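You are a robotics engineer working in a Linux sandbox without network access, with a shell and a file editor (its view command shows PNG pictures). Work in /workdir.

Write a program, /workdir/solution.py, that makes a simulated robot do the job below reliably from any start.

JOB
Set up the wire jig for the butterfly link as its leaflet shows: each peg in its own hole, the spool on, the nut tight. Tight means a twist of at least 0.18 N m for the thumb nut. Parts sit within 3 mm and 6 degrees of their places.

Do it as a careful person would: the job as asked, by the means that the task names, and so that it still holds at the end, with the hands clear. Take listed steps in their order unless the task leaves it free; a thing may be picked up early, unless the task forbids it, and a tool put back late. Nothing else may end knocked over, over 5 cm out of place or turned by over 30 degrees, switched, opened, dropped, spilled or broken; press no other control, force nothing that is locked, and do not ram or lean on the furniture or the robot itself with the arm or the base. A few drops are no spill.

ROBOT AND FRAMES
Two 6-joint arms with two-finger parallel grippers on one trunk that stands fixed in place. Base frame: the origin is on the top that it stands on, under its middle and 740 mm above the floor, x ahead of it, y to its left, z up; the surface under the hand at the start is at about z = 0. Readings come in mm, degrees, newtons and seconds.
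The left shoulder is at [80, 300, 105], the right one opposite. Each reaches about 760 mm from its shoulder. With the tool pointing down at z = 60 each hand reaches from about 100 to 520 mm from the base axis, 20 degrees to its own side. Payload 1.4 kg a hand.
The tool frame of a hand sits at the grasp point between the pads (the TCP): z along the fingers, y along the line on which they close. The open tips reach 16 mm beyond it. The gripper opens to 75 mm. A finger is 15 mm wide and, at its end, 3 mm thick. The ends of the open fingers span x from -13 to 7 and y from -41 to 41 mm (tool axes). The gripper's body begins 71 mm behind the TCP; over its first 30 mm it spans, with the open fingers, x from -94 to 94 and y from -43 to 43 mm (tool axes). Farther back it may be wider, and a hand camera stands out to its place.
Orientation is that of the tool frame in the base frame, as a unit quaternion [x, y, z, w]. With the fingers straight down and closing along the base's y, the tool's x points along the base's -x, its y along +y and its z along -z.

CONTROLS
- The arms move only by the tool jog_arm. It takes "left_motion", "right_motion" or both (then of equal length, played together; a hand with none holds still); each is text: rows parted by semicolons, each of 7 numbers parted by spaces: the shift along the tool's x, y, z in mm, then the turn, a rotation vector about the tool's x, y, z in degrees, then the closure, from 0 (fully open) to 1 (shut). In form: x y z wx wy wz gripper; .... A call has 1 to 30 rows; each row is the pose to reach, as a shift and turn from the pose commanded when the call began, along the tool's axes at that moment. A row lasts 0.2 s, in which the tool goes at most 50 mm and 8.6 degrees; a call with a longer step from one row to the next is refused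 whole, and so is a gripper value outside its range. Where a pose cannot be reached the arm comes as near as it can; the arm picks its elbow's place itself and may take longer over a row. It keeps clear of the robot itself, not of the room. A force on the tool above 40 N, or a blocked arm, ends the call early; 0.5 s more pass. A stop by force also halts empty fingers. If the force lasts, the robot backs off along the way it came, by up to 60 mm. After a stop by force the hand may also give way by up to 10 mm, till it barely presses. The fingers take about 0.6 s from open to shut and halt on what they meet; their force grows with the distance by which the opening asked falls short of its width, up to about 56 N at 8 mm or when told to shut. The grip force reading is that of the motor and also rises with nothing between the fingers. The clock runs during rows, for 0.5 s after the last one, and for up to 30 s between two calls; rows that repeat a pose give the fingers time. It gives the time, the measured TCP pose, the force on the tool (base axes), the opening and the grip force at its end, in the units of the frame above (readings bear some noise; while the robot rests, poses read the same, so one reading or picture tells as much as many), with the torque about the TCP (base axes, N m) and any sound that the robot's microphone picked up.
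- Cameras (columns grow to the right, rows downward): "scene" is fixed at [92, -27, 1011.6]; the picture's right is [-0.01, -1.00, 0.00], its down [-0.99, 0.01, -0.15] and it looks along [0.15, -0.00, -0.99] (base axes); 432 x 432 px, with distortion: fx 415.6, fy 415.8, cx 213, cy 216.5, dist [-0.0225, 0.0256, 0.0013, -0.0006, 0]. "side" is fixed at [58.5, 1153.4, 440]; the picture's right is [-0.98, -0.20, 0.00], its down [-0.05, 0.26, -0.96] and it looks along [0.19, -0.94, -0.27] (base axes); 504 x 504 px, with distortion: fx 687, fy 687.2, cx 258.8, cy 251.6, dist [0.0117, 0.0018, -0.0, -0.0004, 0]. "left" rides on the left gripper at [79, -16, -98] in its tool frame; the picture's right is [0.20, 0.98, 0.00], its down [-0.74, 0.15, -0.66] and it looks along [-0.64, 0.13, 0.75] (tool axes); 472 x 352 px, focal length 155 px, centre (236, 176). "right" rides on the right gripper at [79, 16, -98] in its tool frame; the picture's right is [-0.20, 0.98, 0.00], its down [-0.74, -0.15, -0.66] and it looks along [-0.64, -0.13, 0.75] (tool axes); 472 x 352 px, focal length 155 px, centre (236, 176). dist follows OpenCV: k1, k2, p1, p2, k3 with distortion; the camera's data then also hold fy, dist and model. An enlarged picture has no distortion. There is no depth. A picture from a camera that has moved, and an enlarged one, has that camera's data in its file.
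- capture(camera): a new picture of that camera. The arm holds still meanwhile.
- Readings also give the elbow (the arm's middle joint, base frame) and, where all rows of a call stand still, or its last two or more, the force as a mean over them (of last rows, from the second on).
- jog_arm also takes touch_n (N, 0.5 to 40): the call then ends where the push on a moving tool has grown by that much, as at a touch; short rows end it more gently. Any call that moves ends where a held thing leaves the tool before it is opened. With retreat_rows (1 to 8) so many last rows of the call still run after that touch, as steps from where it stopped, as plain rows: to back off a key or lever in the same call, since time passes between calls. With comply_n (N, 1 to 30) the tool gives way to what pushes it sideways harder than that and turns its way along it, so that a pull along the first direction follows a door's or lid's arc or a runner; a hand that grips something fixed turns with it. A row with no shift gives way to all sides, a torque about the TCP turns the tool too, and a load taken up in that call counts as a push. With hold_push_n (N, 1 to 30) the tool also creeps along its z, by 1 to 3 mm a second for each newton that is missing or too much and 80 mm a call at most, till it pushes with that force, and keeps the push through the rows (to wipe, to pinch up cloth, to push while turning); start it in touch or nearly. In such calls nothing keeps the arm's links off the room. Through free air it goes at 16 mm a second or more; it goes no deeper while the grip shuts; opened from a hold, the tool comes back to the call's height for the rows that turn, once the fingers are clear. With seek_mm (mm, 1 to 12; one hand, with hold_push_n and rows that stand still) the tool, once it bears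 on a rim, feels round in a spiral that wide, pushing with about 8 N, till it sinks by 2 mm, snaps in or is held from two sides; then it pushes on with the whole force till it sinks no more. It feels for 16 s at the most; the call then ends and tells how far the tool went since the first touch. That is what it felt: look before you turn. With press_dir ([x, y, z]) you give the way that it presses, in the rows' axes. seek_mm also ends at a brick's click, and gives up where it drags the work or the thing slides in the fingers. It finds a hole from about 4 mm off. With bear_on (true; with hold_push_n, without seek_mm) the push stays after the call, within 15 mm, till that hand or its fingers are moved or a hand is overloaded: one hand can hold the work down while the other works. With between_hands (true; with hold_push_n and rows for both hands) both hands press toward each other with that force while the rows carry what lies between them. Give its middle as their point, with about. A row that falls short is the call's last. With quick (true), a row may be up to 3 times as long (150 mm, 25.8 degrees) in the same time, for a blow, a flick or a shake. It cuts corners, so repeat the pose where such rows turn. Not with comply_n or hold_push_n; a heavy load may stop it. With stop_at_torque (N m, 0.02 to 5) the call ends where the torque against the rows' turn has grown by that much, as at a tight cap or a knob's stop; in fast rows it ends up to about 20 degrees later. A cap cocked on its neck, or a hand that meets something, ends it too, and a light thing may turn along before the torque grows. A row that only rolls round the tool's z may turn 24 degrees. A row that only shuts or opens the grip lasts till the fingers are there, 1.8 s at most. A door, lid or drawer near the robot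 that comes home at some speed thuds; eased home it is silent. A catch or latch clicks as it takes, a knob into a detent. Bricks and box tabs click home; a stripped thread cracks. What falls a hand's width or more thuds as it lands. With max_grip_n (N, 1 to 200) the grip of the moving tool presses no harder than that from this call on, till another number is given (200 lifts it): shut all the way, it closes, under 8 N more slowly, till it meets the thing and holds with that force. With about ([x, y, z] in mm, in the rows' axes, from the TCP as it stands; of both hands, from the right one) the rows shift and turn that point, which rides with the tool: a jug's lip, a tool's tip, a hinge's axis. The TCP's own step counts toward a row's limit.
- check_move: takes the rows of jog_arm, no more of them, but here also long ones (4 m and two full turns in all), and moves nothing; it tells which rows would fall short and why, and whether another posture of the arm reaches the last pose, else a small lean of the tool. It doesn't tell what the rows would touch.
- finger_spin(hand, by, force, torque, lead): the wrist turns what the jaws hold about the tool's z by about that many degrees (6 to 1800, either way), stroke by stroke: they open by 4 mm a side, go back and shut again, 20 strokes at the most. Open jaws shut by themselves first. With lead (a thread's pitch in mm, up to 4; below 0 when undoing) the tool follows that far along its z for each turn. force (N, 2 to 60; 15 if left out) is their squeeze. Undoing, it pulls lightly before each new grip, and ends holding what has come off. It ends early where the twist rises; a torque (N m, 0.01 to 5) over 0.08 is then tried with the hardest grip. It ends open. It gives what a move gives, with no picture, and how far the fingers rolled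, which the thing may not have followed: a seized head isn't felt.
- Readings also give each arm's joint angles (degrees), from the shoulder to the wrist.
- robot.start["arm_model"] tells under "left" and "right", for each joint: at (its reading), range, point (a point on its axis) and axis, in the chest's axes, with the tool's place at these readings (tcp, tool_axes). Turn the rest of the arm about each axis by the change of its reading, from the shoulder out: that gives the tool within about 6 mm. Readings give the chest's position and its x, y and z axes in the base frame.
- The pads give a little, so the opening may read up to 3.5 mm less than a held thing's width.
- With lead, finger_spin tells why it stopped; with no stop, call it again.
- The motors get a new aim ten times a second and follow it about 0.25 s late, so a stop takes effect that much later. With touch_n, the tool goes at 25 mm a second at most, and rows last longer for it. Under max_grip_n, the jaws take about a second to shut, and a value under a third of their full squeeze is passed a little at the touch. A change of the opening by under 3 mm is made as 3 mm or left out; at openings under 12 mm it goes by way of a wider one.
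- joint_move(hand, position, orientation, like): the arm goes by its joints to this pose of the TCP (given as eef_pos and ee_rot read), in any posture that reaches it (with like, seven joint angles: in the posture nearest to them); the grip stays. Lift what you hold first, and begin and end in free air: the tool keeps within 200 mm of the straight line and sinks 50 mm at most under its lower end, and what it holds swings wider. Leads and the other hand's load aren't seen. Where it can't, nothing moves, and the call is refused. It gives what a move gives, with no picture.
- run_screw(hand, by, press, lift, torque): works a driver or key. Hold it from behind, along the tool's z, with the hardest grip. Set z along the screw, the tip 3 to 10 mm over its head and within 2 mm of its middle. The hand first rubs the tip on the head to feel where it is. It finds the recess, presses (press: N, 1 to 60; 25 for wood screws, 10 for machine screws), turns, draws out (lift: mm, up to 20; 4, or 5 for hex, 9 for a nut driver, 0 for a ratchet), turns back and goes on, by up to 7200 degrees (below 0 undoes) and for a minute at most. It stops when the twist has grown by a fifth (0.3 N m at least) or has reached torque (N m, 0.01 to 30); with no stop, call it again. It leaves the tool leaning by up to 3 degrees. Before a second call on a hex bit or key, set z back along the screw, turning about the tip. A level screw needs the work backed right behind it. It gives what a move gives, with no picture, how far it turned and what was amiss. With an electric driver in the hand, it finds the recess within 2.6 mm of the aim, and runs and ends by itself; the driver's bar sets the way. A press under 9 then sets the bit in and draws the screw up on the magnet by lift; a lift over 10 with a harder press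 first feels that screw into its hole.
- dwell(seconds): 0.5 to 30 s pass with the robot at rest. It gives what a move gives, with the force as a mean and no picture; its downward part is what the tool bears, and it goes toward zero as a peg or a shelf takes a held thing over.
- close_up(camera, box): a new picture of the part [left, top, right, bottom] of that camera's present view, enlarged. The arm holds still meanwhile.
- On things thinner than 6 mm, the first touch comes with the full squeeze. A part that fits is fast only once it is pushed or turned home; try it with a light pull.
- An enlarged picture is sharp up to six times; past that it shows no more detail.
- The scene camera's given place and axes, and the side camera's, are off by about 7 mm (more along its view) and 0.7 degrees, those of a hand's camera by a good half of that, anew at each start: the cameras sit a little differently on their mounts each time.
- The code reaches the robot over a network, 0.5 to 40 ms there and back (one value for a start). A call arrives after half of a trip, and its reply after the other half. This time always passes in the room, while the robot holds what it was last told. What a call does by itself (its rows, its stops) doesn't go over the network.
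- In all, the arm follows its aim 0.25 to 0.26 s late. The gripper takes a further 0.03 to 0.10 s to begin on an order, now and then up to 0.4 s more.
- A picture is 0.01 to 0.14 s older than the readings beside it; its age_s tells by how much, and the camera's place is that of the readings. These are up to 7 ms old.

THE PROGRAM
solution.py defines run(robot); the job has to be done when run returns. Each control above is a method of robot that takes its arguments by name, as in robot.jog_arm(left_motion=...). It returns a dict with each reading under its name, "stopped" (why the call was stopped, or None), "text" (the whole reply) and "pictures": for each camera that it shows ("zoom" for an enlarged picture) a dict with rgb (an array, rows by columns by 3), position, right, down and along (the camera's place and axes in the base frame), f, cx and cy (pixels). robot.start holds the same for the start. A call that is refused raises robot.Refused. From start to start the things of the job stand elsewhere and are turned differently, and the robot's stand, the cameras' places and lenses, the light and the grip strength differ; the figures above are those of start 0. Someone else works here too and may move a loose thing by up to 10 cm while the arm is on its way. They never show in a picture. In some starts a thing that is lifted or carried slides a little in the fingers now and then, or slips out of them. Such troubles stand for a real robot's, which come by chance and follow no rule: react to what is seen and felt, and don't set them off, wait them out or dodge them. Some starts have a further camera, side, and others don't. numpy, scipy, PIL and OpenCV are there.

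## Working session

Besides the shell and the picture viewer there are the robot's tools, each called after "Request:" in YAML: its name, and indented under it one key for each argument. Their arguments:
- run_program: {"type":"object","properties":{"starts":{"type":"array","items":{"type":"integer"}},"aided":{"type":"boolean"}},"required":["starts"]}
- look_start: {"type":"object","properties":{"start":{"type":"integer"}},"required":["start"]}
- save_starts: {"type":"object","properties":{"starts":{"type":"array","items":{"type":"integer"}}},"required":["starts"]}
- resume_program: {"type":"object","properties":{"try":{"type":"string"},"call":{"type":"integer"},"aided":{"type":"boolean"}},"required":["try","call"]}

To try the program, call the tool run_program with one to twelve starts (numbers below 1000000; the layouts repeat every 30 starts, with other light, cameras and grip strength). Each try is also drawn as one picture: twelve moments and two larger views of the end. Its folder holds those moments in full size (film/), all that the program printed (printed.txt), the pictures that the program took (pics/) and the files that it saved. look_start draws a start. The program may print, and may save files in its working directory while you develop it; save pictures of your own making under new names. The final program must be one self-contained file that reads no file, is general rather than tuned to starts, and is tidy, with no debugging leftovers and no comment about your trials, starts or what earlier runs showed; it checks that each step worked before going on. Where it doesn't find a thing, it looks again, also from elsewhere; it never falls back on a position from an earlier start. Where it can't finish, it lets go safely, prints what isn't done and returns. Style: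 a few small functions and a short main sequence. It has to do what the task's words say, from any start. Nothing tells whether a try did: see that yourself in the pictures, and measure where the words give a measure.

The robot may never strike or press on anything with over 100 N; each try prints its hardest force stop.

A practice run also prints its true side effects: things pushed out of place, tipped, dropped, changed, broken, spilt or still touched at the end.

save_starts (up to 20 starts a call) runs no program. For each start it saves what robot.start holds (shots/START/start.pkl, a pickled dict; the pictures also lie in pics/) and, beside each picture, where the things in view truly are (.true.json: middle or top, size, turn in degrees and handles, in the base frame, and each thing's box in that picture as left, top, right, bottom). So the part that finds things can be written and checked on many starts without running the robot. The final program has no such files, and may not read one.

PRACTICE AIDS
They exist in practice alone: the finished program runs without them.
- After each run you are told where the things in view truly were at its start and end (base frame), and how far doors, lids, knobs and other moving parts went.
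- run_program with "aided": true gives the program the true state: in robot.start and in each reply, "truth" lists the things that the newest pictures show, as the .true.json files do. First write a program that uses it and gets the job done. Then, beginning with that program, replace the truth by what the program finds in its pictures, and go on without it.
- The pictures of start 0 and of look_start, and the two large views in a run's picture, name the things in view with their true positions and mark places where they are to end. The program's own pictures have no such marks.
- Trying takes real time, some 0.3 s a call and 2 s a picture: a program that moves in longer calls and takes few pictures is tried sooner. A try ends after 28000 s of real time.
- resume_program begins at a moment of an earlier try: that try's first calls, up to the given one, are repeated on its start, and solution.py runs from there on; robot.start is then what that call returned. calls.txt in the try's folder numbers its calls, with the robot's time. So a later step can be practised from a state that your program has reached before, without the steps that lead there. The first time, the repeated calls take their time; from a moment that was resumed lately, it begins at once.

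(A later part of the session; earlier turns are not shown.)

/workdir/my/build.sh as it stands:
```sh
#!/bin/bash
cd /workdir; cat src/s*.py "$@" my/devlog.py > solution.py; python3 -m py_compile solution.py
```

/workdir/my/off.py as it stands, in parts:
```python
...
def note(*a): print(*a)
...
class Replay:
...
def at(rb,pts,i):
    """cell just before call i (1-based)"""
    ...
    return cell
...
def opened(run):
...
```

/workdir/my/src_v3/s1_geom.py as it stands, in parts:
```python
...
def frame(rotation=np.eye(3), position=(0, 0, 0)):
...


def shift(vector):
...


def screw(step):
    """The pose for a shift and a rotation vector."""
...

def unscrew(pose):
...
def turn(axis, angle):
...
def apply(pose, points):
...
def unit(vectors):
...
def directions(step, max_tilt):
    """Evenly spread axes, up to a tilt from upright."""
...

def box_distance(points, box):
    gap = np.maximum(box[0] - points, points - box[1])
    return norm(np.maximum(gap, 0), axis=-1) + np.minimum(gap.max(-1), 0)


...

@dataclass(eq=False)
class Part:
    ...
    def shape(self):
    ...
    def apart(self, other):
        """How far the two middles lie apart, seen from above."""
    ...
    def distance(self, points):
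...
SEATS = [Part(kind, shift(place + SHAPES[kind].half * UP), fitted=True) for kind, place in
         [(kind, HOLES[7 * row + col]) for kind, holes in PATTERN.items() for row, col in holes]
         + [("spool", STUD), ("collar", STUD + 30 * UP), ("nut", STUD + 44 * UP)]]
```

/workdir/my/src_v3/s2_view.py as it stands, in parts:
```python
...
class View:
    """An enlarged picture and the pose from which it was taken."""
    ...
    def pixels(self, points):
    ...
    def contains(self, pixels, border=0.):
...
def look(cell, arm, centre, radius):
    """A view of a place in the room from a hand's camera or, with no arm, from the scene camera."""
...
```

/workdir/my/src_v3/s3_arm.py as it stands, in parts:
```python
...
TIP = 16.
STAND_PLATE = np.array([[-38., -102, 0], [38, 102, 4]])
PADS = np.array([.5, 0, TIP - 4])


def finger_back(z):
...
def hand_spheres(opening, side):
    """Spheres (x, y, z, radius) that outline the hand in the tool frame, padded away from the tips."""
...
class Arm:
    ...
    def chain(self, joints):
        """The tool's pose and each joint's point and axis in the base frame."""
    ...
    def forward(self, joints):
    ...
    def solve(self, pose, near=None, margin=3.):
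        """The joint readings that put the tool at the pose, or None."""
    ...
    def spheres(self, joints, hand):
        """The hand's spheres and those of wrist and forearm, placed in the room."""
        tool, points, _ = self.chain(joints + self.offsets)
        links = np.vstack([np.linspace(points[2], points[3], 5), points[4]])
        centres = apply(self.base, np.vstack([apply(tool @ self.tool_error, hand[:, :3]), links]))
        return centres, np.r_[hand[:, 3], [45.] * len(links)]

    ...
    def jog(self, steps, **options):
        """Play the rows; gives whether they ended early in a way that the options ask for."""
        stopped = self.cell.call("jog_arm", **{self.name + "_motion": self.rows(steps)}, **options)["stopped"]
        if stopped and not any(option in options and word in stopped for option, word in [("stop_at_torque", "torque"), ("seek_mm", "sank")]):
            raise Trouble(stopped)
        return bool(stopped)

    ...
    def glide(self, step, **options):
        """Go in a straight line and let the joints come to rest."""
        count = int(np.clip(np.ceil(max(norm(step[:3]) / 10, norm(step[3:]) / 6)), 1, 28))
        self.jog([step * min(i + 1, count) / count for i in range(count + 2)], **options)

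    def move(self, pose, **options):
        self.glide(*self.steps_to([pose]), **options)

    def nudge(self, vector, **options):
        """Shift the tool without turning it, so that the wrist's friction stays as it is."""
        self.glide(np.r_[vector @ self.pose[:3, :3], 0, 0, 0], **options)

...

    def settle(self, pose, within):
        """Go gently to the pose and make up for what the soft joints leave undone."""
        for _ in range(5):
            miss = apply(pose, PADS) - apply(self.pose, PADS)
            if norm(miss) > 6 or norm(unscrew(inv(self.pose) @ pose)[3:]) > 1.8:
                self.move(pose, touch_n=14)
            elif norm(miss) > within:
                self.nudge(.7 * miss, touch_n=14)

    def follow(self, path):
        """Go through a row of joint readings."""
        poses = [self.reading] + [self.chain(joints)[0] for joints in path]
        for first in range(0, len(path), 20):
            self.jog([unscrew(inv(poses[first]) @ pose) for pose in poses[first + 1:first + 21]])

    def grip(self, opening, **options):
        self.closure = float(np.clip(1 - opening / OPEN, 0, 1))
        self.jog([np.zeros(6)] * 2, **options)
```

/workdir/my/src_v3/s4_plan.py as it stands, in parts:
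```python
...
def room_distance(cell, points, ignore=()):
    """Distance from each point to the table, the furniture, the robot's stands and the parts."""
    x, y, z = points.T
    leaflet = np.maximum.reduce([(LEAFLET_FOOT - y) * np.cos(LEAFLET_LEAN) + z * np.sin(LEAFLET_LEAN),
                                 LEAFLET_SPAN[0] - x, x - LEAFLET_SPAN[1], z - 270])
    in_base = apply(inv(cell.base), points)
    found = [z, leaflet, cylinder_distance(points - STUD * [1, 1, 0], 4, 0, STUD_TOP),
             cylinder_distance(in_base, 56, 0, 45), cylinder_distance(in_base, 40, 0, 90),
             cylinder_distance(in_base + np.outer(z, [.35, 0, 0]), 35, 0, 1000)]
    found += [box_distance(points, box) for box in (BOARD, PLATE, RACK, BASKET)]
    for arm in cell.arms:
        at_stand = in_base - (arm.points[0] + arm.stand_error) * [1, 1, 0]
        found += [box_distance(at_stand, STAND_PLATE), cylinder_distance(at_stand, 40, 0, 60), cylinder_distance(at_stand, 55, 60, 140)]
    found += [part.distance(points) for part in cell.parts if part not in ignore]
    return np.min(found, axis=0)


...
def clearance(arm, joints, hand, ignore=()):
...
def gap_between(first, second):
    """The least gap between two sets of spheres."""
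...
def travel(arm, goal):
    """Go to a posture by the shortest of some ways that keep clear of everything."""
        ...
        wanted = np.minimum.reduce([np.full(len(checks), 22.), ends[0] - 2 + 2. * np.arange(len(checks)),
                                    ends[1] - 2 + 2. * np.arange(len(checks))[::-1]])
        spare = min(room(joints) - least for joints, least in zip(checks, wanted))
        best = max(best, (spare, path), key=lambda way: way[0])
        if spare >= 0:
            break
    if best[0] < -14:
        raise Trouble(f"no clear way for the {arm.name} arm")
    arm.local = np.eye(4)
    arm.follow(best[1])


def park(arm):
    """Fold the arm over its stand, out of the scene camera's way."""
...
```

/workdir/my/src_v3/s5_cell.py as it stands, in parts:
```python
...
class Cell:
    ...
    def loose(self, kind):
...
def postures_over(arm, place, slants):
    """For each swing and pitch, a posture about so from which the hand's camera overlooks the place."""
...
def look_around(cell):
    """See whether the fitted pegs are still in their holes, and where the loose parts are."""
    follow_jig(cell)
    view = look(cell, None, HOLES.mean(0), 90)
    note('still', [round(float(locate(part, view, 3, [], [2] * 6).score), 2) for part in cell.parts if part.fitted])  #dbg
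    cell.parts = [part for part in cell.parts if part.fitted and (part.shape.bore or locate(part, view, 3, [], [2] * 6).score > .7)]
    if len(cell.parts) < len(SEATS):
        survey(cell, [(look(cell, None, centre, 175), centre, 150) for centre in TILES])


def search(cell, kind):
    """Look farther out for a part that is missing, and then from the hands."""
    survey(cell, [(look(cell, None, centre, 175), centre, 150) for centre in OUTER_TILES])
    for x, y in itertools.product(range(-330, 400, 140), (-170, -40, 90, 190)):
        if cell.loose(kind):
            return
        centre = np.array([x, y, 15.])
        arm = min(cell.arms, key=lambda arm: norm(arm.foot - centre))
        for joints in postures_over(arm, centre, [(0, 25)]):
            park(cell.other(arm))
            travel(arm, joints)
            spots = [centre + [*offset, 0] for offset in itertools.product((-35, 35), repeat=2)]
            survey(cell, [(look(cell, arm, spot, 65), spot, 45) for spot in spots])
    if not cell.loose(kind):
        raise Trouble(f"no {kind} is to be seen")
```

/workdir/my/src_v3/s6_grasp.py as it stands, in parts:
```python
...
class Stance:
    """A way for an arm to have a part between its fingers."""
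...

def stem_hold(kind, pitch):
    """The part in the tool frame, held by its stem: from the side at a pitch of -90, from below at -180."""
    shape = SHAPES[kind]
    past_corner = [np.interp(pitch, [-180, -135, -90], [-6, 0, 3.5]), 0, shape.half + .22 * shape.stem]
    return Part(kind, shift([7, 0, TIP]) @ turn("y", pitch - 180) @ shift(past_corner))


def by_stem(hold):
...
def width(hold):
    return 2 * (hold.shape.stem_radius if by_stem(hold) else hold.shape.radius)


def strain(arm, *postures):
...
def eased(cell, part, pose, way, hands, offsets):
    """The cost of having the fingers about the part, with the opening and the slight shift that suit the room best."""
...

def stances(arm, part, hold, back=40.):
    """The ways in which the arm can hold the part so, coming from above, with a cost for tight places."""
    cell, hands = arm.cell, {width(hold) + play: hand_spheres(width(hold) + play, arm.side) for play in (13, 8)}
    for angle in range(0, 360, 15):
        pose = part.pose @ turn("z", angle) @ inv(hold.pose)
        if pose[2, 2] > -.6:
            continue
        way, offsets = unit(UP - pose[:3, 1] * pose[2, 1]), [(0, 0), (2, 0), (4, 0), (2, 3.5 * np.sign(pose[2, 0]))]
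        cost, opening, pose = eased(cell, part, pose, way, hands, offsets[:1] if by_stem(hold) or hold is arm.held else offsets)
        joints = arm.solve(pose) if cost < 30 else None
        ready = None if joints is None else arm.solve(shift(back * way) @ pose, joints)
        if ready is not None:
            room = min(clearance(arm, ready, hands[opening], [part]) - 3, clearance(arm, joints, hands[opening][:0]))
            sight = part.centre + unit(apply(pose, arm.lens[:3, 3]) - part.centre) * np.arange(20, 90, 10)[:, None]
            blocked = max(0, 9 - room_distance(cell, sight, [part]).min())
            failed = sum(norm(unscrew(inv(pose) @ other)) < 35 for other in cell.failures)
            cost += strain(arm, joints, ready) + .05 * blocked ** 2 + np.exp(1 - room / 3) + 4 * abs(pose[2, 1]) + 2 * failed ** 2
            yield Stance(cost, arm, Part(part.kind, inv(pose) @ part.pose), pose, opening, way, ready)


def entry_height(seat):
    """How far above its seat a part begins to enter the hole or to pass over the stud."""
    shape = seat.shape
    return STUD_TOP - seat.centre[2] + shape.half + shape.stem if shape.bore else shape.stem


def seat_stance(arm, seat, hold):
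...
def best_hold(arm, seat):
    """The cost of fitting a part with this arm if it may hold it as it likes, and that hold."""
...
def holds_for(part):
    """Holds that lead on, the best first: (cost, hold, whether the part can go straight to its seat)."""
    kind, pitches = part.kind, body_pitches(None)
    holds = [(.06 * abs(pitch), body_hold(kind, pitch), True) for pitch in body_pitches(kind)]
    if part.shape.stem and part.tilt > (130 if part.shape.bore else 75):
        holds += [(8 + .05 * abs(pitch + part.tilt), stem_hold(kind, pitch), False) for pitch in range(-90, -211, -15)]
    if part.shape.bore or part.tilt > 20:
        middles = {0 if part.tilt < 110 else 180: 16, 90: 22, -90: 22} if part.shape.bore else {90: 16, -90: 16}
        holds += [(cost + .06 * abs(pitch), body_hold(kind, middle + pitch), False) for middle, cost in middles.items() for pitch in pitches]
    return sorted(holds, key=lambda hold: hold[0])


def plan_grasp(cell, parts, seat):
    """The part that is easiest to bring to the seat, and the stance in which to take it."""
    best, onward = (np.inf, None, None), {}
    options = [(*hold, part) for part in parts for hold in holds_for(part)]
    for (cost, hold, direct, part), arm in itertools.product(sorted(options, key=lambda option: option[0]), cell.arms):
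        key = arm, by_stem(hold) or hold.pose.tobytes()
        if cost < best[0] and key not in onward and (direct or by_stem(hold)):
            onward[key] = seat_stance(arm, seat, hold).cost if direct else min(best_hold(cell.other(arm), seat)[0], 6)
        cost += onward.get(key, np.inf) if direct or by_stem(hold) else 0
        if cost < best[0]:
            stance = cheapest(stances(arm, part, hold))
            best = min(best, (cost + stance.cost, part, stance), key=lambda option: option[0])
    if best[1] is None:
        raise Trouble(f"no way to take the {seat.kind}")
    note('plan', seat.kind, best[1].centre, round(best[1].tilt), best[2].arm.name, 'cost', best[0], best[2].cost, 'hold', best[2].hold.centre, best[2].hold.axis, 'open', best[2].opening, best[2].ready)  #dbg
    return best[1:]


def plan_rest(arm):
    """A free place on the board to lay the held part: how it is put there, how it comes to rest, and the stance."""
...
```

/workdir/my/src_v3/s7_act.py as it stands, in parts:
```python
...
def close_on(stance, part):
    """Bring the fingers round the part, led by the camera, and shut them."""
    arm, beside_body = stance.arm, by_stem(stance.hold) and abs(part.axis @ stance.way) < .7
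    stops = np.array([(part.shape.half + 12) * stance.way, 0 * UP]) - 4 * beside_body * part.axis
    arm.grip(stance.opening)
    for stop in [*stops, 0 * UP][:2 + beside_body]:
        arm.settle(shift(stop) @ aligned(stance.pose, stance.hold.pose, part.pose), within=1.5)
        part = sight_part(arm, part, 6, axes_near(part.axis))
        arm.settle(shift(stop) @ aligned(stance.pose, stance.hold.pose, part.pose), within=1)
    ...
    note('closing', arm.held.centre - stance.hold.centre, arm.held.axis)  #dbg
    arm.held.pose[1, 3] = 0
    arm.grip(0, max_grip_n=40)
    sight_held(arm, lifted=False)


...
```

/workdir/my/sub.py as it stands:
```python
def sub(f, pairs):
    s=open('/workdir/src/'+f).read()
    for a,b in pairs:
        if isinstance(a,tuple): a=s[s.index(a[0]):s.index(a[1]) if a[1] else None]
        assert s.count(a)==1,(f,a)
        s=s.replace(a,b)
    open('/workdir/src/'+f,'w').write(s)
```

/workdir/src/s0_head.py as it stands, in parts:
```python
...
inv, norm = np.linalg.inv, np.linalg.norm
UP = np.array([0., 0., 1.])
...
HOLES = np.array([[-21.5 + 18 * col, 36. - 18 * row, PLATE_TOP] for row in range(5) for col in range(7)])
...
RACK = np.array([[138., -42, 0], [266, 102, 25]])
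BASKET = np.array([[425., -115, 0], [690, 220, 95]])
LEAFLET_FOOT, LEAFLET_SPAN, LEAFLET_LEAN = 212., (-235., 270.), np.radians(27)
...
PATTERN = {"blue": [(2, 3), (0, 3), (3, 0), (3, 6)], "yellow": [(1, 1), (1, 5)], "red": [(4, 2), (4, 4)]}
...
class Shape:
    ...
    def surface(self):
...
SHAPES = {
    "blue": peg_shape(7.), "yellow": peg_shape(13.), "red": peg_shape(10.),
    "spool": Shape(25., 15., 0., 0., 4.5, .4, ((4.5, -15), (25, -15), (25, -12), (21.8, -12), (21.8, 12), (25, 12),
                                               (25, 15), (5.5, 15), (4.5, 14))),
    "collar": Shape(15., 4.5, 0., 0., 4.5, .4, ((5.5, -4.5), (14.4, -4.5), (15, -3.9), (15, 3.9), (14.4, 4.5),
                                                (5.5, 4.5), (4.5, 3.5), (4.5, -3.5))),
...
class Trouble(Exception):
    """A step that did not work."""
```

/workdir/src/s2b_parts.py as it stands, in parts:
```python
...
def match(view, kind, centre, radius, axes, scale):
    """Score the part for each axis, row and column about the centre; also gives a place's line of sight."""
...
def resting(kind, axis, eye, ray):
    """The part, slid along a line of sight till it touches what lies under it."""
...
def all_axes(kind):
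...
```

```bash
cd /workdir && cat > src/s2c_survey.py <<'E'
def distinct(scores, scale):
    """The scores, capped by how much they fall off 5 mm away; along a mere straight edge they do not."""
    ring = np.abs(np.hypot(*np.mgrid[-6 * scale:6 * scale + 1, -6 * scale:6 * scale + 1]) - 5 * scale) < .7
    return np.minimum(scores, 2.5 * (scores - [cv2.dilate(layer, ring.astype(np.uint8)) for layer in scores]))


def may_be_loose(cell, centre, eye):
    """Whether something seen there is within reach, and neither a known part nor the furniture."""
    sight = centre + unit(eye - centre) * np.arange(-30, 100, 3)[:, None]
    known = any(part.distance(sight).min() < 2 for part in cell.parts)
    in_reach = min(norm(centre - arm.foot) for arm in cell.arms) < 620
    return in_reach and not known and room_distance(cell, sight[sight[:, 2] >= centre[2]]).min() > -6


def likely_places(cell, kind, tiles):
    """The places in the tiles (view, centre, radius) that look most like that kind of part."""
    axes, found, places = directions(22.5 if kind in ("collar", "nut") else 30, 90), [], []
    for view, centre, radius in tiles:
        scores, ray = match(view, kind, centre, radius, axes, 1)
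        scores = distinct(scores, 1)
        best = scores.max(0)
        peaks = np.argwhere((best == ndimage.maximum_filter(best, 15)) & (best > .4))
        found += [(best[row, col], axes[scores[:, row, col].argmax()], view.eye, ray(row, col)) for row, col in peaks]
    for _, axis, eye, ray in sorted(found, key=lambda peak: -peak[0]):
        centre = resting(kind, axis, eye, ray).centre
        if may_be_loose(cell, centre, eye) and all(norm(centre - other) > 13 for other in places):
            places.append(centre)
            yield centre


def seen_from_afar(kind, view, centre):
    axes = all_axes(kind)
    scores, ray = match(view, kind, centre, 10, axes, 2)
    scores[0] += .1
    middle = np.s_[:, 9:-9, 9:-9]
    i, row, col = np.unravel_index(scores[middle].argmax(), scores[middle].shape)
    part = resting(kind, axes[i], view.eye, ray(row + 9, col + 9))
    part.score = distinct(scores[i:i + 1], 2)[middle][0, row, col]
    return part


def survey(cell, tiles):
    """Add to the known parts those that the tiles show. A place where a try has failed counts for less."""
    arm = tiles[0][0].arm
    for kind in ("blue", "red", "spool", "yellow", "nut", "collar"):
        missing = len(PATTERN.get(kind, [kind])) - sum(part.kind == kind for part in cell.parts)
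        places = itertools.islice(likely_places(cell, kind, tiles), missing and missing + 2)
        found = [seen_from_afar(kind, look(cell, arm, place, 44), place) for place in places]
        note('survey', kind, [(p.centre.round(0).tolist(), round(p.tilt), round(float(p.score), 2)) for p in found])  #dbg
        for part in found:
            part.score -= .08 * sum(norm(pose[:3, 3] - part.centre) < 30 for pose in cell.failures)
        cell.parts += [part for part in sorted(found, key=lambda part: -part.score)[:missing] if part.score > (.8 if arm else .62)]


E
cat > my/t.py <<'E'
exec(open('/workdir/my/sub.py').read())
sub('s3_arm.py',[
("""        links = np.vstack([np.linspace(points[2], points[3], 5), points[4]])""","""        links = np.vstack([np.linspace(points[1], points[2], 5)[2:4], np.linspace(points[2], points[3], 5), points[4]])"""),
("those of wrist and forearm, placed","those of the links, placed"),
("""        if stopped and not any(option in options and word in stopped for option, word in [("stop_at_torque", "torque"), ("seek_mm", "sank")]):""",
 """        if stopped and not any(words in stopped for option, words in ASKED_STOPS.items() if option in options):"""),
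("PADS = np.array([.5, 0, TIP - 4])\n",'PADS = np.array([.5, 0, TIP - 4])\nASKED_STOPS = {"stop_at_torque": "torque", "seek_mm": "sank", "touch_n": "as was asked"}\n'),
("        self.jog([step * min(i + 1","        return self.jog([step * min(i + 1"),
("        self.glide(*self.steps_to","        return self.glide(*self.steps_to"),
("        self.glide(np.r_[vector","        return self.glide(np.r_[vector"),
(("    def settle(","    def grip("),'''    def settle(self, pose, within):
        """Go gently to the pose and make up for what the soft joints leave undone. Ease off at a touch."""
        for _ in range(5):
            miss = apply(pose, PADS) - apply(self.pose, PADS)
            if norm(miss) > 6 or norm(unscrew(inv(self.pose) @ pose)[3:]) > 1.8:
                touched = self.move(pose, touch_n=14)
            else:
                touched = norm(miss) > within and self.nudge(.7 * miss, touch_n=14)
            if touched:
                note('TOUCH', apply(pose, PADS) - apply(self.pose, PADS), self.force)  #dbg
                self.nudge(2 * UP)
                self.check_arrival(pose, 6)
                pose = shift(UP) @ pose
        self.check_arrival(pose, 6)

    def check_arrival(self, pose, within):
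        if norm((self.pose - pose)[:3, 3]) > within:
            raise Trouble(f"the {self.name} hand did not get there")

    def follow(self, path):
        """Go through a row of joint readings."""
        self.local = np.eye(4)
        poses = [self.reading] + [self.chain(joints)[0] for joints in path]
        for first in range(0, len(path), 20):
            self.jog([unscrew(inv(poses[first]) @ pose) for pose in poses[first + 1:first + 21]])
            self.check_arrival(self.forward(path[:first + 20][-1]), 30)

'''),
])
sub('s4_plan.py',[("    arm.local = np.eye(4)\n    arm.follow(best[1])","    arm.follow(best[1])")])
sub('s5_cell.py',[(("        for joints in postures_over(arm, centre, [(0, 25)]):","    if not cell.loose(kind):\n        raise"),'''        spots = [centre + [*offset, 0] for offset in itertools.product((-35, 35), repeat=2)]
        for joints in postures_over(arm, centre, [(0, 25)]):
            park(cell.other(arm))
            with contextlib.suppress(Trouble):
                travel(arm, joints)
                survey(cell, [(look(cell, arm, spot, 65), spot, 45) for spot in spots])
''')])
sub('s6_grasp.py',[
(("def stem_hold","def stem_hold"),""),
] [:0]+[
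("def stem_hold(kind, pitch):",'''def rough_hold(kind, skew):
    """The part in the tool frame, lying askew between the fingers."""
    pose = shift(PADS) @ turn("z", skew) @ turn("y", 90)
    across = apply(pose, SHAPES[kind].surface())[:, 1]
    return Part(kind, shift([0, -(across.min() + across.max()) / 2, 0]) @ pose)


def stem_hold(kind, pitch):'''),
("    return 2 * (hold.shape.stem_radius if by_stem(hold) else hold.shape.radius)",
 "    return 2 * hold.shape.stem_radius if by_stem(hold) else np.ptp(apply(hold.pose, hold.shape.surface())[:, 1])"),
(("def stances(","def entry_height"),'''def blindness(arm, pose, part):
    """A cost for what the camera would miss of the part and, at a seat, of the jig's holes."""
    cell, points = arm.cell, apply(part.pose, part.shape.surface()[::7])
    view = View(cell.robot.start["pictures"][arm.name], pose @ arm.lens)
    sights = points + unit(view.eye - points) * np.arange(0, 90, 5)[:, None, None]
    inside = room_distance(cell, sights.reshape(-1, 3), [part]).reshape(len(sights), -1) < 0
    holes = view.contains(view.pixels(HOLES), 15).sum()
    return 25 * (inside.any(0) & ~inside[0]).mean() + .3 * part.fitted * max(0, 28 - holes)


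def elbow_room(arm, joints, hand, part):
    """How far the arm keeps from the room and from the other arm, when that is parked."""
    other = arm.cell.other(arm)
    return min(clearance(arm, joints, hand, [part]), gap_between(arm.spheres(joints, hand), other.spheres(other.parked, hand[:0])) - 25)


def stances(arm, part, hold, back=40.):
    """The ways in which the arm can hold the part so, coming from above, with a cost for tight places."""
    cell, plays = arm.cell, [8] if by_stem(hold) and part.shape.bore else [13, 8]
    hands = {width(hold) + play: hand_spheres(width(hold) + play, arm.side) for play in plays}
    for angle in range(0, 360, 15):
        pose = part.pose @ turn("z", angle) @ inv(hold.pose)
        if pose[2, 2] > -.6:
            continue
        way, offsets = unit(UP - pose[:3, 1] * pose[2, 1]), [(0, 0), (2, 0), (4, 0), (2, 3.5 * np.sign(pose[2, 0]))]
        cost, opening, pose = eased(cell, part, pose, way, hands, offsets[:1] if by_stem(hold) or hold is arm.held else offsets)
        joints = arm.solve(pose) if cost < 30 else None
        ready = None if joints is None else arm.solve(shift(back * way) @ pose, joints)
        room = -np.inf if ready is None else min(elbow_room(arm, ready, hands[opening], part) - 3, elbow_room(arm, joints, hands[opening][:0], part))
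        if room > -8:
            failed = sum(norm(unscrew(inv(pose) @ other)) < 35 for other in cell.failures)
            cost += strain(arm, joints, ready) + blindness(arm, pose, part) + np.exp(1 - room / 3) + 4 * abs(pose[2, 1]) + 2 * failed ** 2
            yield Stance(cost, arm, Part(part.kind, inv(pose) @ part.pose), pose, opening, way, ready)


'''),
("""    return sorted(holds, key=lambda hold: hold[0])""","""    if 30 < part.tilt < 150:
        holds += [(28, rough_hold(kind, skew), False) for skew in (30, 90, 150, 210, 270, 330)]
    return sorted(holds, key=lambda hold: hold[0])"""),
("""    if best[1] is None:
        raise Trouble(f"no way to take""","""    if best[1] is None:
        cell.attempt = parts[0].pose
        raise Trouble(f"no way to take"""),
])
sub('s7_act.py',[("    arm.held.pose[1, 3] = 0\n","    arm.held.pose[1, 3] = stance.hold.centre[1]\n")])
E
python3 my/t.py && cat > my/t25.py <<'E'
exec(open('/workdir/my/off.py').read())
def show(c,kind,seat=None):
    t=time.time();seat=seat or [s for s in SEATS if s.kind==kind and all(s.apart(p)>3 or p.kind!=kind for p in c.parts)][0]
    try:
        p,st=plan_grasp(c,c.loose(kind),seat);print('   tool z',st.pose[:3,2],'x',st.pose[:3,0],'blind',round(blindness(st.arm,st.pose,p),1),'t',round(time.time()-t,1))
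        st.arm.held=st.hold;c.parts.remove(p);s2=seat_stance(st.arm,seat,st.hold);print('   seat',s2.cost,None if s2.pose is None else s2.pose[:3,0])
        if s2.cost>25 and not by_stem(st.hold): put,rest,s3=plan_rest(st.arm);print('   rest',put.centre,put.axis,s3.cost,round(time.time()-t,1))
    except Trouble as e: print(e,time.time()-t)
if __name__=='__main__':
  for run,i,kind in(('017_start16',285,'blue'),('017_start13',257,'blue'),('017_start13',310,'blue'),('017_start5',593,'red'),('017_start5',956+1,'nut'),('017_start5',635,'spool'),('017_start4',405,'spool')):
    rb,pts=opened(run);c=at(rb,pts,i);c.failures=[]
    for a in c.arms: a.held=None
    show(c,kind)
E
python3 my/t25.py; cat > my/t.py <<'E'
exec(open('/workdir/my/off.py').read())
# how far do follow chunks end from their aim?
for run in ('017_start13','017_start4','015_start9'):
    rb=Replay(run);prev=rb.start;M=[]
    for i,(nm,k,r) in enumerate(rb.log):
        if nm=='jog_arm' and not isinstance(r,str):
            h='left' if 'left_motion' in k else 'right';P=lambda s:frame(Rotation.from_quat(s[h+'_ee_rot']).as_matrix(),s[h+'_eef_pos'])
            st=np.array(k[h+'_motion'].split(';')[-1].split(),float)[:6]
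            if norm(st[:3])>80 and not r['stopped']: M.append(norm((P(prev)@screw(st)-P(r))[:3,3]))
            prev=r
    print(run,np.percentile(M,[50,90,100]))
E
python3 my/t.py
```

```text
no way to take the blue 11.719173669815063
plan blue [118.8  -41.15  25.5 ] 45 left cost 5.162105203719093 2.007138156690167 hold [ 4.52 -0.   13.93] [ 0.5   0.   -0.87] open 26.86 [ 60.6   31.28  73.82  58.9   86.84 -12.41]
   tool z [ 0.25  0.05 -0.97] x [-0.95 -0.18 -0.26] blind 0.0 t 7.5
   seat 1.9849459277906516 [-0.22  0.84  0.5 ]
plan blue [119.27 -42.09  22.  ] 60 left cost 17.87451819317789 14.76403883450689 hold [ 5.    0.   13.73] [ 0.5  -0.   -0.87] open 26.86 [ 58.4   18.18  96.31  36.1   79.32 -19.9 ]
   tool z [ 0.5   0.03 -0.87] x [-0.87 -0.05 -0.5 ] blind 12.5 t 8.2
   seat 2.4580266724928967 [-0.22  0.84  0.5 ]
plan red [277.08  65.88  16.82] 0 right cost 3.7015692429664617 2.096291332491413 hold [ 0.5 -0.  12. ] [ 0.17  0.   -0.98] open 32.8 [ 0.98 35.18 72.8  75.29 80.82 54.39]
   tool z [-0.17 -0.   -0.98] x [-0.98  0.    0.17] blind 0.9 t 8.3
   seat 1.0080918765348368 [-0.7  -0.7   0.17]
plan nut [-239.83 -123.57    4.5 ] 180 left cost 10.795805859675898 1.2957977564688858 hold [-1.    0.   17.85] [-0.5  -0.    0.87] open 39.4 [139.12 -18.79 145.5   52.77 119.12 -94.46]
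   tool z [ 0.5   0.   -0.87] x [0.87 0.   0.5 ] blind 0.0 t 1.3
   seat inf None
   rest [-80.  110.   14.5] [ 0.  0. -1.] 8.50913710443507 6.7
plan spool [-211.28   73.23   25.  ] 0 left cost 3.5349694805833165 0.08238300611509296 hold [ 0.5  0.  12. ] [-0. -0. -1.] open 63.0 [ 44.01 -10.81 125.36  67.69  88.98   6.1 ]
   tool z [-0.  0. -1.] x [-0.97 -0.26  0.  ] blind 0.0 t 2.5
   seat 3.4525864744691046 [ 0. -1. -0.]
plan spool [-182.3  155.9   25. ] 0 left cost 3.583425987945348 0.10546091917832863 hold [ 0.5  0.  12. ] [-0. -0. -1.] open 63.0 [ 28.04  -9.68 124.14  63.54  88.86  -8.11]
   tool z [-0.  0. -1.] x [-0.97 -0.26  0.  ] blind 0.0 t 2.7
   seat 3.4779650687864456 [-0.97 -0.26 -0.  ]
017_start13 [ 4.92  7.86 18.5 ]
017_start4 [ 5.06  9.89 18.52]
015_start9 [ 5.98  8.28 18.9 ]
```

```bash
cd /workdir && cat > my/t.py <<'E'
exec(open('/workdir/my/sub.py').read())
sub('s0_head.py',[("[[425., -115, 0], [690, 220, 95]]","[[429., -105, 0], [680, 215, 90]]")])
sub('s1_geom.py',[(("def box_distance","@dataclass(eq=False)"),'''def signed_distance(*gaps):
    """From how far points lie outside a solid along each of its axes."""
    return np.sqrt(sum(np.maximum(gap, 0) ** 2 for gap in gaps)) + np.minimum(functools.reduce(np.maximum, gaps), 0)


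def box_distance(points, box):
    return signed_distance(*(np.maximum(low - points[..., i], points[..., i] - high) for i, (low, high) in enumerate(box.T)))


def cylinder_distance(points, radius, low, high):
    x, y, z = points[..., 0], points[..., 1], points[..., 2]
    return signed_distance(np.sqrt(x * x + y * y) - radius, np.maximum(low - z, z - high))


''')])
sub('s4_plan.py',[("""    found += [part.distance(points) for part in cell.parts if part not in ignore]
""","""    around = np.array([points.min(0), points.max(0)])
    found += [part.distance(points) for part in cell.parts if part not in ignore and norm(part.centre - part.centre.clip(*around)) < 90]
""")])
sub('s6_grasp.py',[
("def rough_hold(kind, skew):","def rough_hold(kind, skew, pitch):"),
('pose = shift(PADS) @ turn("z", skew) @ turn("y", 90)','pose = shift(PADS) @ turn("y", pitch) @ turn("z", skew) @ turn("y", 90)'),
("[(28, rough_hold(kind, skew), False) for skew in (30, 90, 150, 210, 270, 330)]","[(28, rough_hold(kind, skew, pitch), False) for skew in (35, 90, 145, 215, 270, 325) for pitch in (0, 20, -20)]"),
("for pitch in range(-90, -211, -15)]","for pitch in range(-90, -181 - 30 * (kind != \"nut\"), -15)]"),
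("return 25 * (inside","return 35 * (inside"),
])
E
python3 my/t.py && python3 -m cProfile -s tottime my/t25.py | head -44 | cut -c1-200
```

```text
plan blue [411.11  20.17   7.  ] 90 right cost 38.90251522993525 10.90251522993525 hold [-1.42 -1.44 15.51] [ 0.77 -0.57  0.28] open 31.327735247726984 [  3.25  27.53  95.08  73.05 116.65 -81.21]
   tool z [ 0.38 -0.35 -0.86] x [ 0.86 -0.22  0.47] blind 0.0 t 7.8
   seat inf None
   rest [ 55. 110.  17.] [-0.87 -0.5   0.  ] 1.8927387931984445 8.5
plan blue [118.8  -41.15  25.5 ] 45 left cost 5.162105203719093 2.007138156690167 hold [ 4.52 -0.   13.93] [ 0.5   0.   -0.87] open 26.86 [ 60.6   31.28  73.82  58.9   86.84 -12.41]
   tool z [ 0.25  0.05 -0.97] x [-0.95 -0.18 -0.26] blind 0.0 t 5.1
   seat 1.9849459277906516 [-0.22  0.84  0.5 ]
plan blue [119.27 -42.09  22.  ] 60 left cost 20.969769060273503 3.1697690602735027 hold [ 0.5 -0.  12. ] [ 0.87  0.   -0.5 ] open 26.86 [ 68.92  41.76  60.42  73.26 102.45 -19.95]
   tool z [ 0.    0.22 -0.97] x [-1.    0.08  0.02] blind 1.2 t 5.7
   seat inf None
   rest [-110.  110.   17.] [-0.5  -0.87  0.  ] 6.987350665112515 7.7
plan red [277.08  65.88  16.82] 0 right cost 4.058708411057601 2.453430500582552 hold [ 0.5 -0.  12. ] [ 0.17  0.   -0.98] open 32.8 [ 0.98 35.18 72.8  75.29 80.82 54.39]
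   tool z [-0.17 -0.   -0.98] x [-0.98  0.    0.17] blind 1.2 t 5.9
   seat 1.0080918765348368 [-0.7  -0.7   0.17]
plan nut [-239.83 -123.57    4.5 ] 180 left cost 14.141821289837326 0.262205544851344 hold [10.96 -0.   19.96] [ 0.71 -0.    0.71] open 22.0 [116.79 -43.52 153.18  32.18 111.07  25.63]
   tool z [ 0.61 -0.35 -0.71] x [-0.61  0.35 -0.71] blind 0.0 t 0.8
   seat inf None
plan spool [-211.28   73.23   25.  ] 0 left cost 4.5027114160671875 0.08238300611509296 hold [ 0.5  0.  12. ] [-0. -0. -1.] open 63.0 [ 44.01 -10.81 125.36  67.69  88.98   6.1 ]
   tool z [-0.  0. -1.] x [-0.97 -0.26  0.  ] blind 0.0 t 2.3
   seat 4.420328409952976 [ 0. -1. -0.]
plan spool [-182.3  155.9   25. ] 0 left cost 4.612785660140755 0.10123298814322679 hold [ 0.5  0.  12. ] [ 0.17  0.   -0.98] open 63.0 [ 28.81   0.44 117.58  69.92  89.85  -7.25]
   tool z [-0.17 -0.04 -0.98] x [-0.95 -0.25  0.17] blind 0.0 t 2.3
   seat 3.9115526719975153 [-0.25 -0.95  0.17]
         25180100 function calls (25122932 primitive calls) in 36.963 seconds

   Ordered by: internal time

   ncalls  tottime  percall  cumtime  percall filename:lineno(function)
   472552    3.440    0.000    8.377    0.000 solution.py:162(cylinder_distance)
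      186    3.123    0.017    3.123    0.017 {built-in method _pickle.load}
  2100936    2.828    0.000    2.828    0.000 solution.py:155(<genexpr>)
   643372    2.284    0.000    7.229    0.000 solution.py:153(signed_distance)
   683280    2.021    0.000    2.021    0.000 solution.py:159(<genexpr>)
    44160    1.986    0.000    3.895    0.000 solution.py:747(chain)
    28430    1.899    0.000   20.646    0.001 solution.py:869(room_distance)
   309387    1.887    0.000    1.887    0.000 {Rodrigues}
   646692    1.562    0.000    4.415    0.000 {built-in method builtins.sum}
   263918    1.168    0.000    1.168    0.000 {method 'reduce' of 'numpy.ufunc' objects}
   196710    1.167    0.000    1.190    0.000 solution.py:117(apply)
     5172    0.948    0.000    7.357    0.001 solution.py:764(solve)
    80035    0.822    0.000    1.180    0.000 _index_tricks_impl.py:344(__getitem__)
   405761    0.806    0.000    1.425    0.000 _linalg.py:2623(norm)
   172436    0.770    0.000    1.736    0.000 _linalg.py:557(inv)
   643372    0.559    0.000    0.559    0.000 {built-in method _functools.reduce}
```

```bash
cd /workdir && cat > my/t.py <<'E'
exec(open('/workdir/my/sub.py').read())
sub('s6_grasp.py',[(("    sights = points + unit(view.eye","    holes = view.contains"),'''    steps = np.arange(0, 90, 5)[:, None]
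    sights = points + unit(view.eye - points) * steps[..., None]
    inside = room_distance(cell, sights.reshape(-1, 3), [part]).reshape(len(steps), -1) < np.minimum(.3 * steps, 4 * (not part.fitted))
'''),("return 35 * (inside","return (12 if part.fitted else 30) * (inside")])
E
python3 my/t.py && python3 my/t25.py | cut -c1-150 | head -14; cat > my/t26.py <<'E'
exec(open('/workdir/my/off.py').read())
for run in ('017_start4','017_start5','015_start9','015_start3'):
    rb,pts=opened(run);c=at(rb,pts,100);c.failures=[];out=[]
    for a in c.arms: a.held=None
    for k,s in enumerate(SEATS):
        c.parts=SEATS[:k];out.append('/'.join(f'{best_hold(a,s)[0]:.1f}' for a in c.arms))
    print(run,*out)
E
python3 my/t26.py
```

```text
plan blue [411.11  20.17   7.  ] 90 right cost 49.61680094422097 21.616800944220966 hold [-1.42 -1.44 15.51] [ 0.77 -0.57  0.28] open 31.3277352477269
   tool z [ 0.38 -0.35 -0.86] x [ 0.86 -0.22  0.47] blind 10.7 t 6.0
   seat inf None
   rest [ 55. 110.  17.] [-0.87 -0.5   0.  ] 1.8927387931984445 6.6
plan blue [118.8  -41.15  25.5 ] 45 left cost 9.447819489433378 6.2928524424044525 hold [ 4.52 -0.   13.93] [ 0.5   0.   -0.87] open 26.86 [ 60.6   31
   tool z [ 0.25  0.05 -0.97] x [-0.95 -0.18 -0.26] blind 4.3 t 4.1
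   seat 1.9849459277906516 [-0.22  0.84  0.5 ]
plan blue [119.27 -42.09  22.  ] 60 left cost 21.98818002533227 4.188180025332269 hold [ 0.5 -0.  12. ] [ 0.87 -0.   -0.5 ] open 26.86 [ 62.51  49.12 
   tool z [-0. -0. -1.] x [-1.   -0.05  0.  ] blind 2.1 t 4.6
   seat inf None
   rest [-65. 110.  17.] [-0.5  -0.87  0.  ] 6.982945365160588 6.0
plan red [277.08  65.88  16.82] 0 right cost 5.550841085145189 3.1716612366774326 hold [ 0.5  0.  12. ] [ 0.34 -0.   -0.94] open 32.8 [-2.11 41.88 65.
   tool z [-0.34 -0.   -0.94] x [-0.94  0.    0.34] blind 1.1 t 4.7
   seat 1.3458186890511743 [-0.91 -0.24  0.34]
017_start4 0.9/0.5 0.8/0.6 0.5/0.6 1.4/0.5 0.6/0.6 1.3/0.7 0.8/0.7 1.3/0.9 1.8/2.3 4.1/4.5 1.6/2.3
017_start5 1.3/0.5 1.3/0.5 1.0/0.6 2.0/0.6 1.3/0.7 1.7/0.7 1.3/0.7 1.3/0.9 2.2/2.2 5.0/4.1 2.0/1.7
015_start9 0.5/1.4 0.6/2.0 0.6/1.9 0.6/1.0 0.6/2.0 0.6/1.3 0.6/1.5 0.6/1.3 1.7/5.6 4.2/9.0 1.3/inf
015_start3 1.9/0.5 2.0/0.6 1.3/0.7 1.9/0.5 1.4/0.6 2.0/0.7 1.3/0.6 1.9/0.9 2.2/2.3 4.8/4.4 2.4/2.2
```

```bash
cd /workdir && sed -i 's/\[round(float(locate(part, view, 3, \[\], \[2\] \* 6).score), 2) for part in cell.parts if part.fitted\]/[round(float(locate(part, view, 3, [], [2] * 6).score), 2) for part in cell.parts if part.fitted and not part.shape.bore]/' src/s5_cell.py && my/build.sh
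```

```text
(no output)
```

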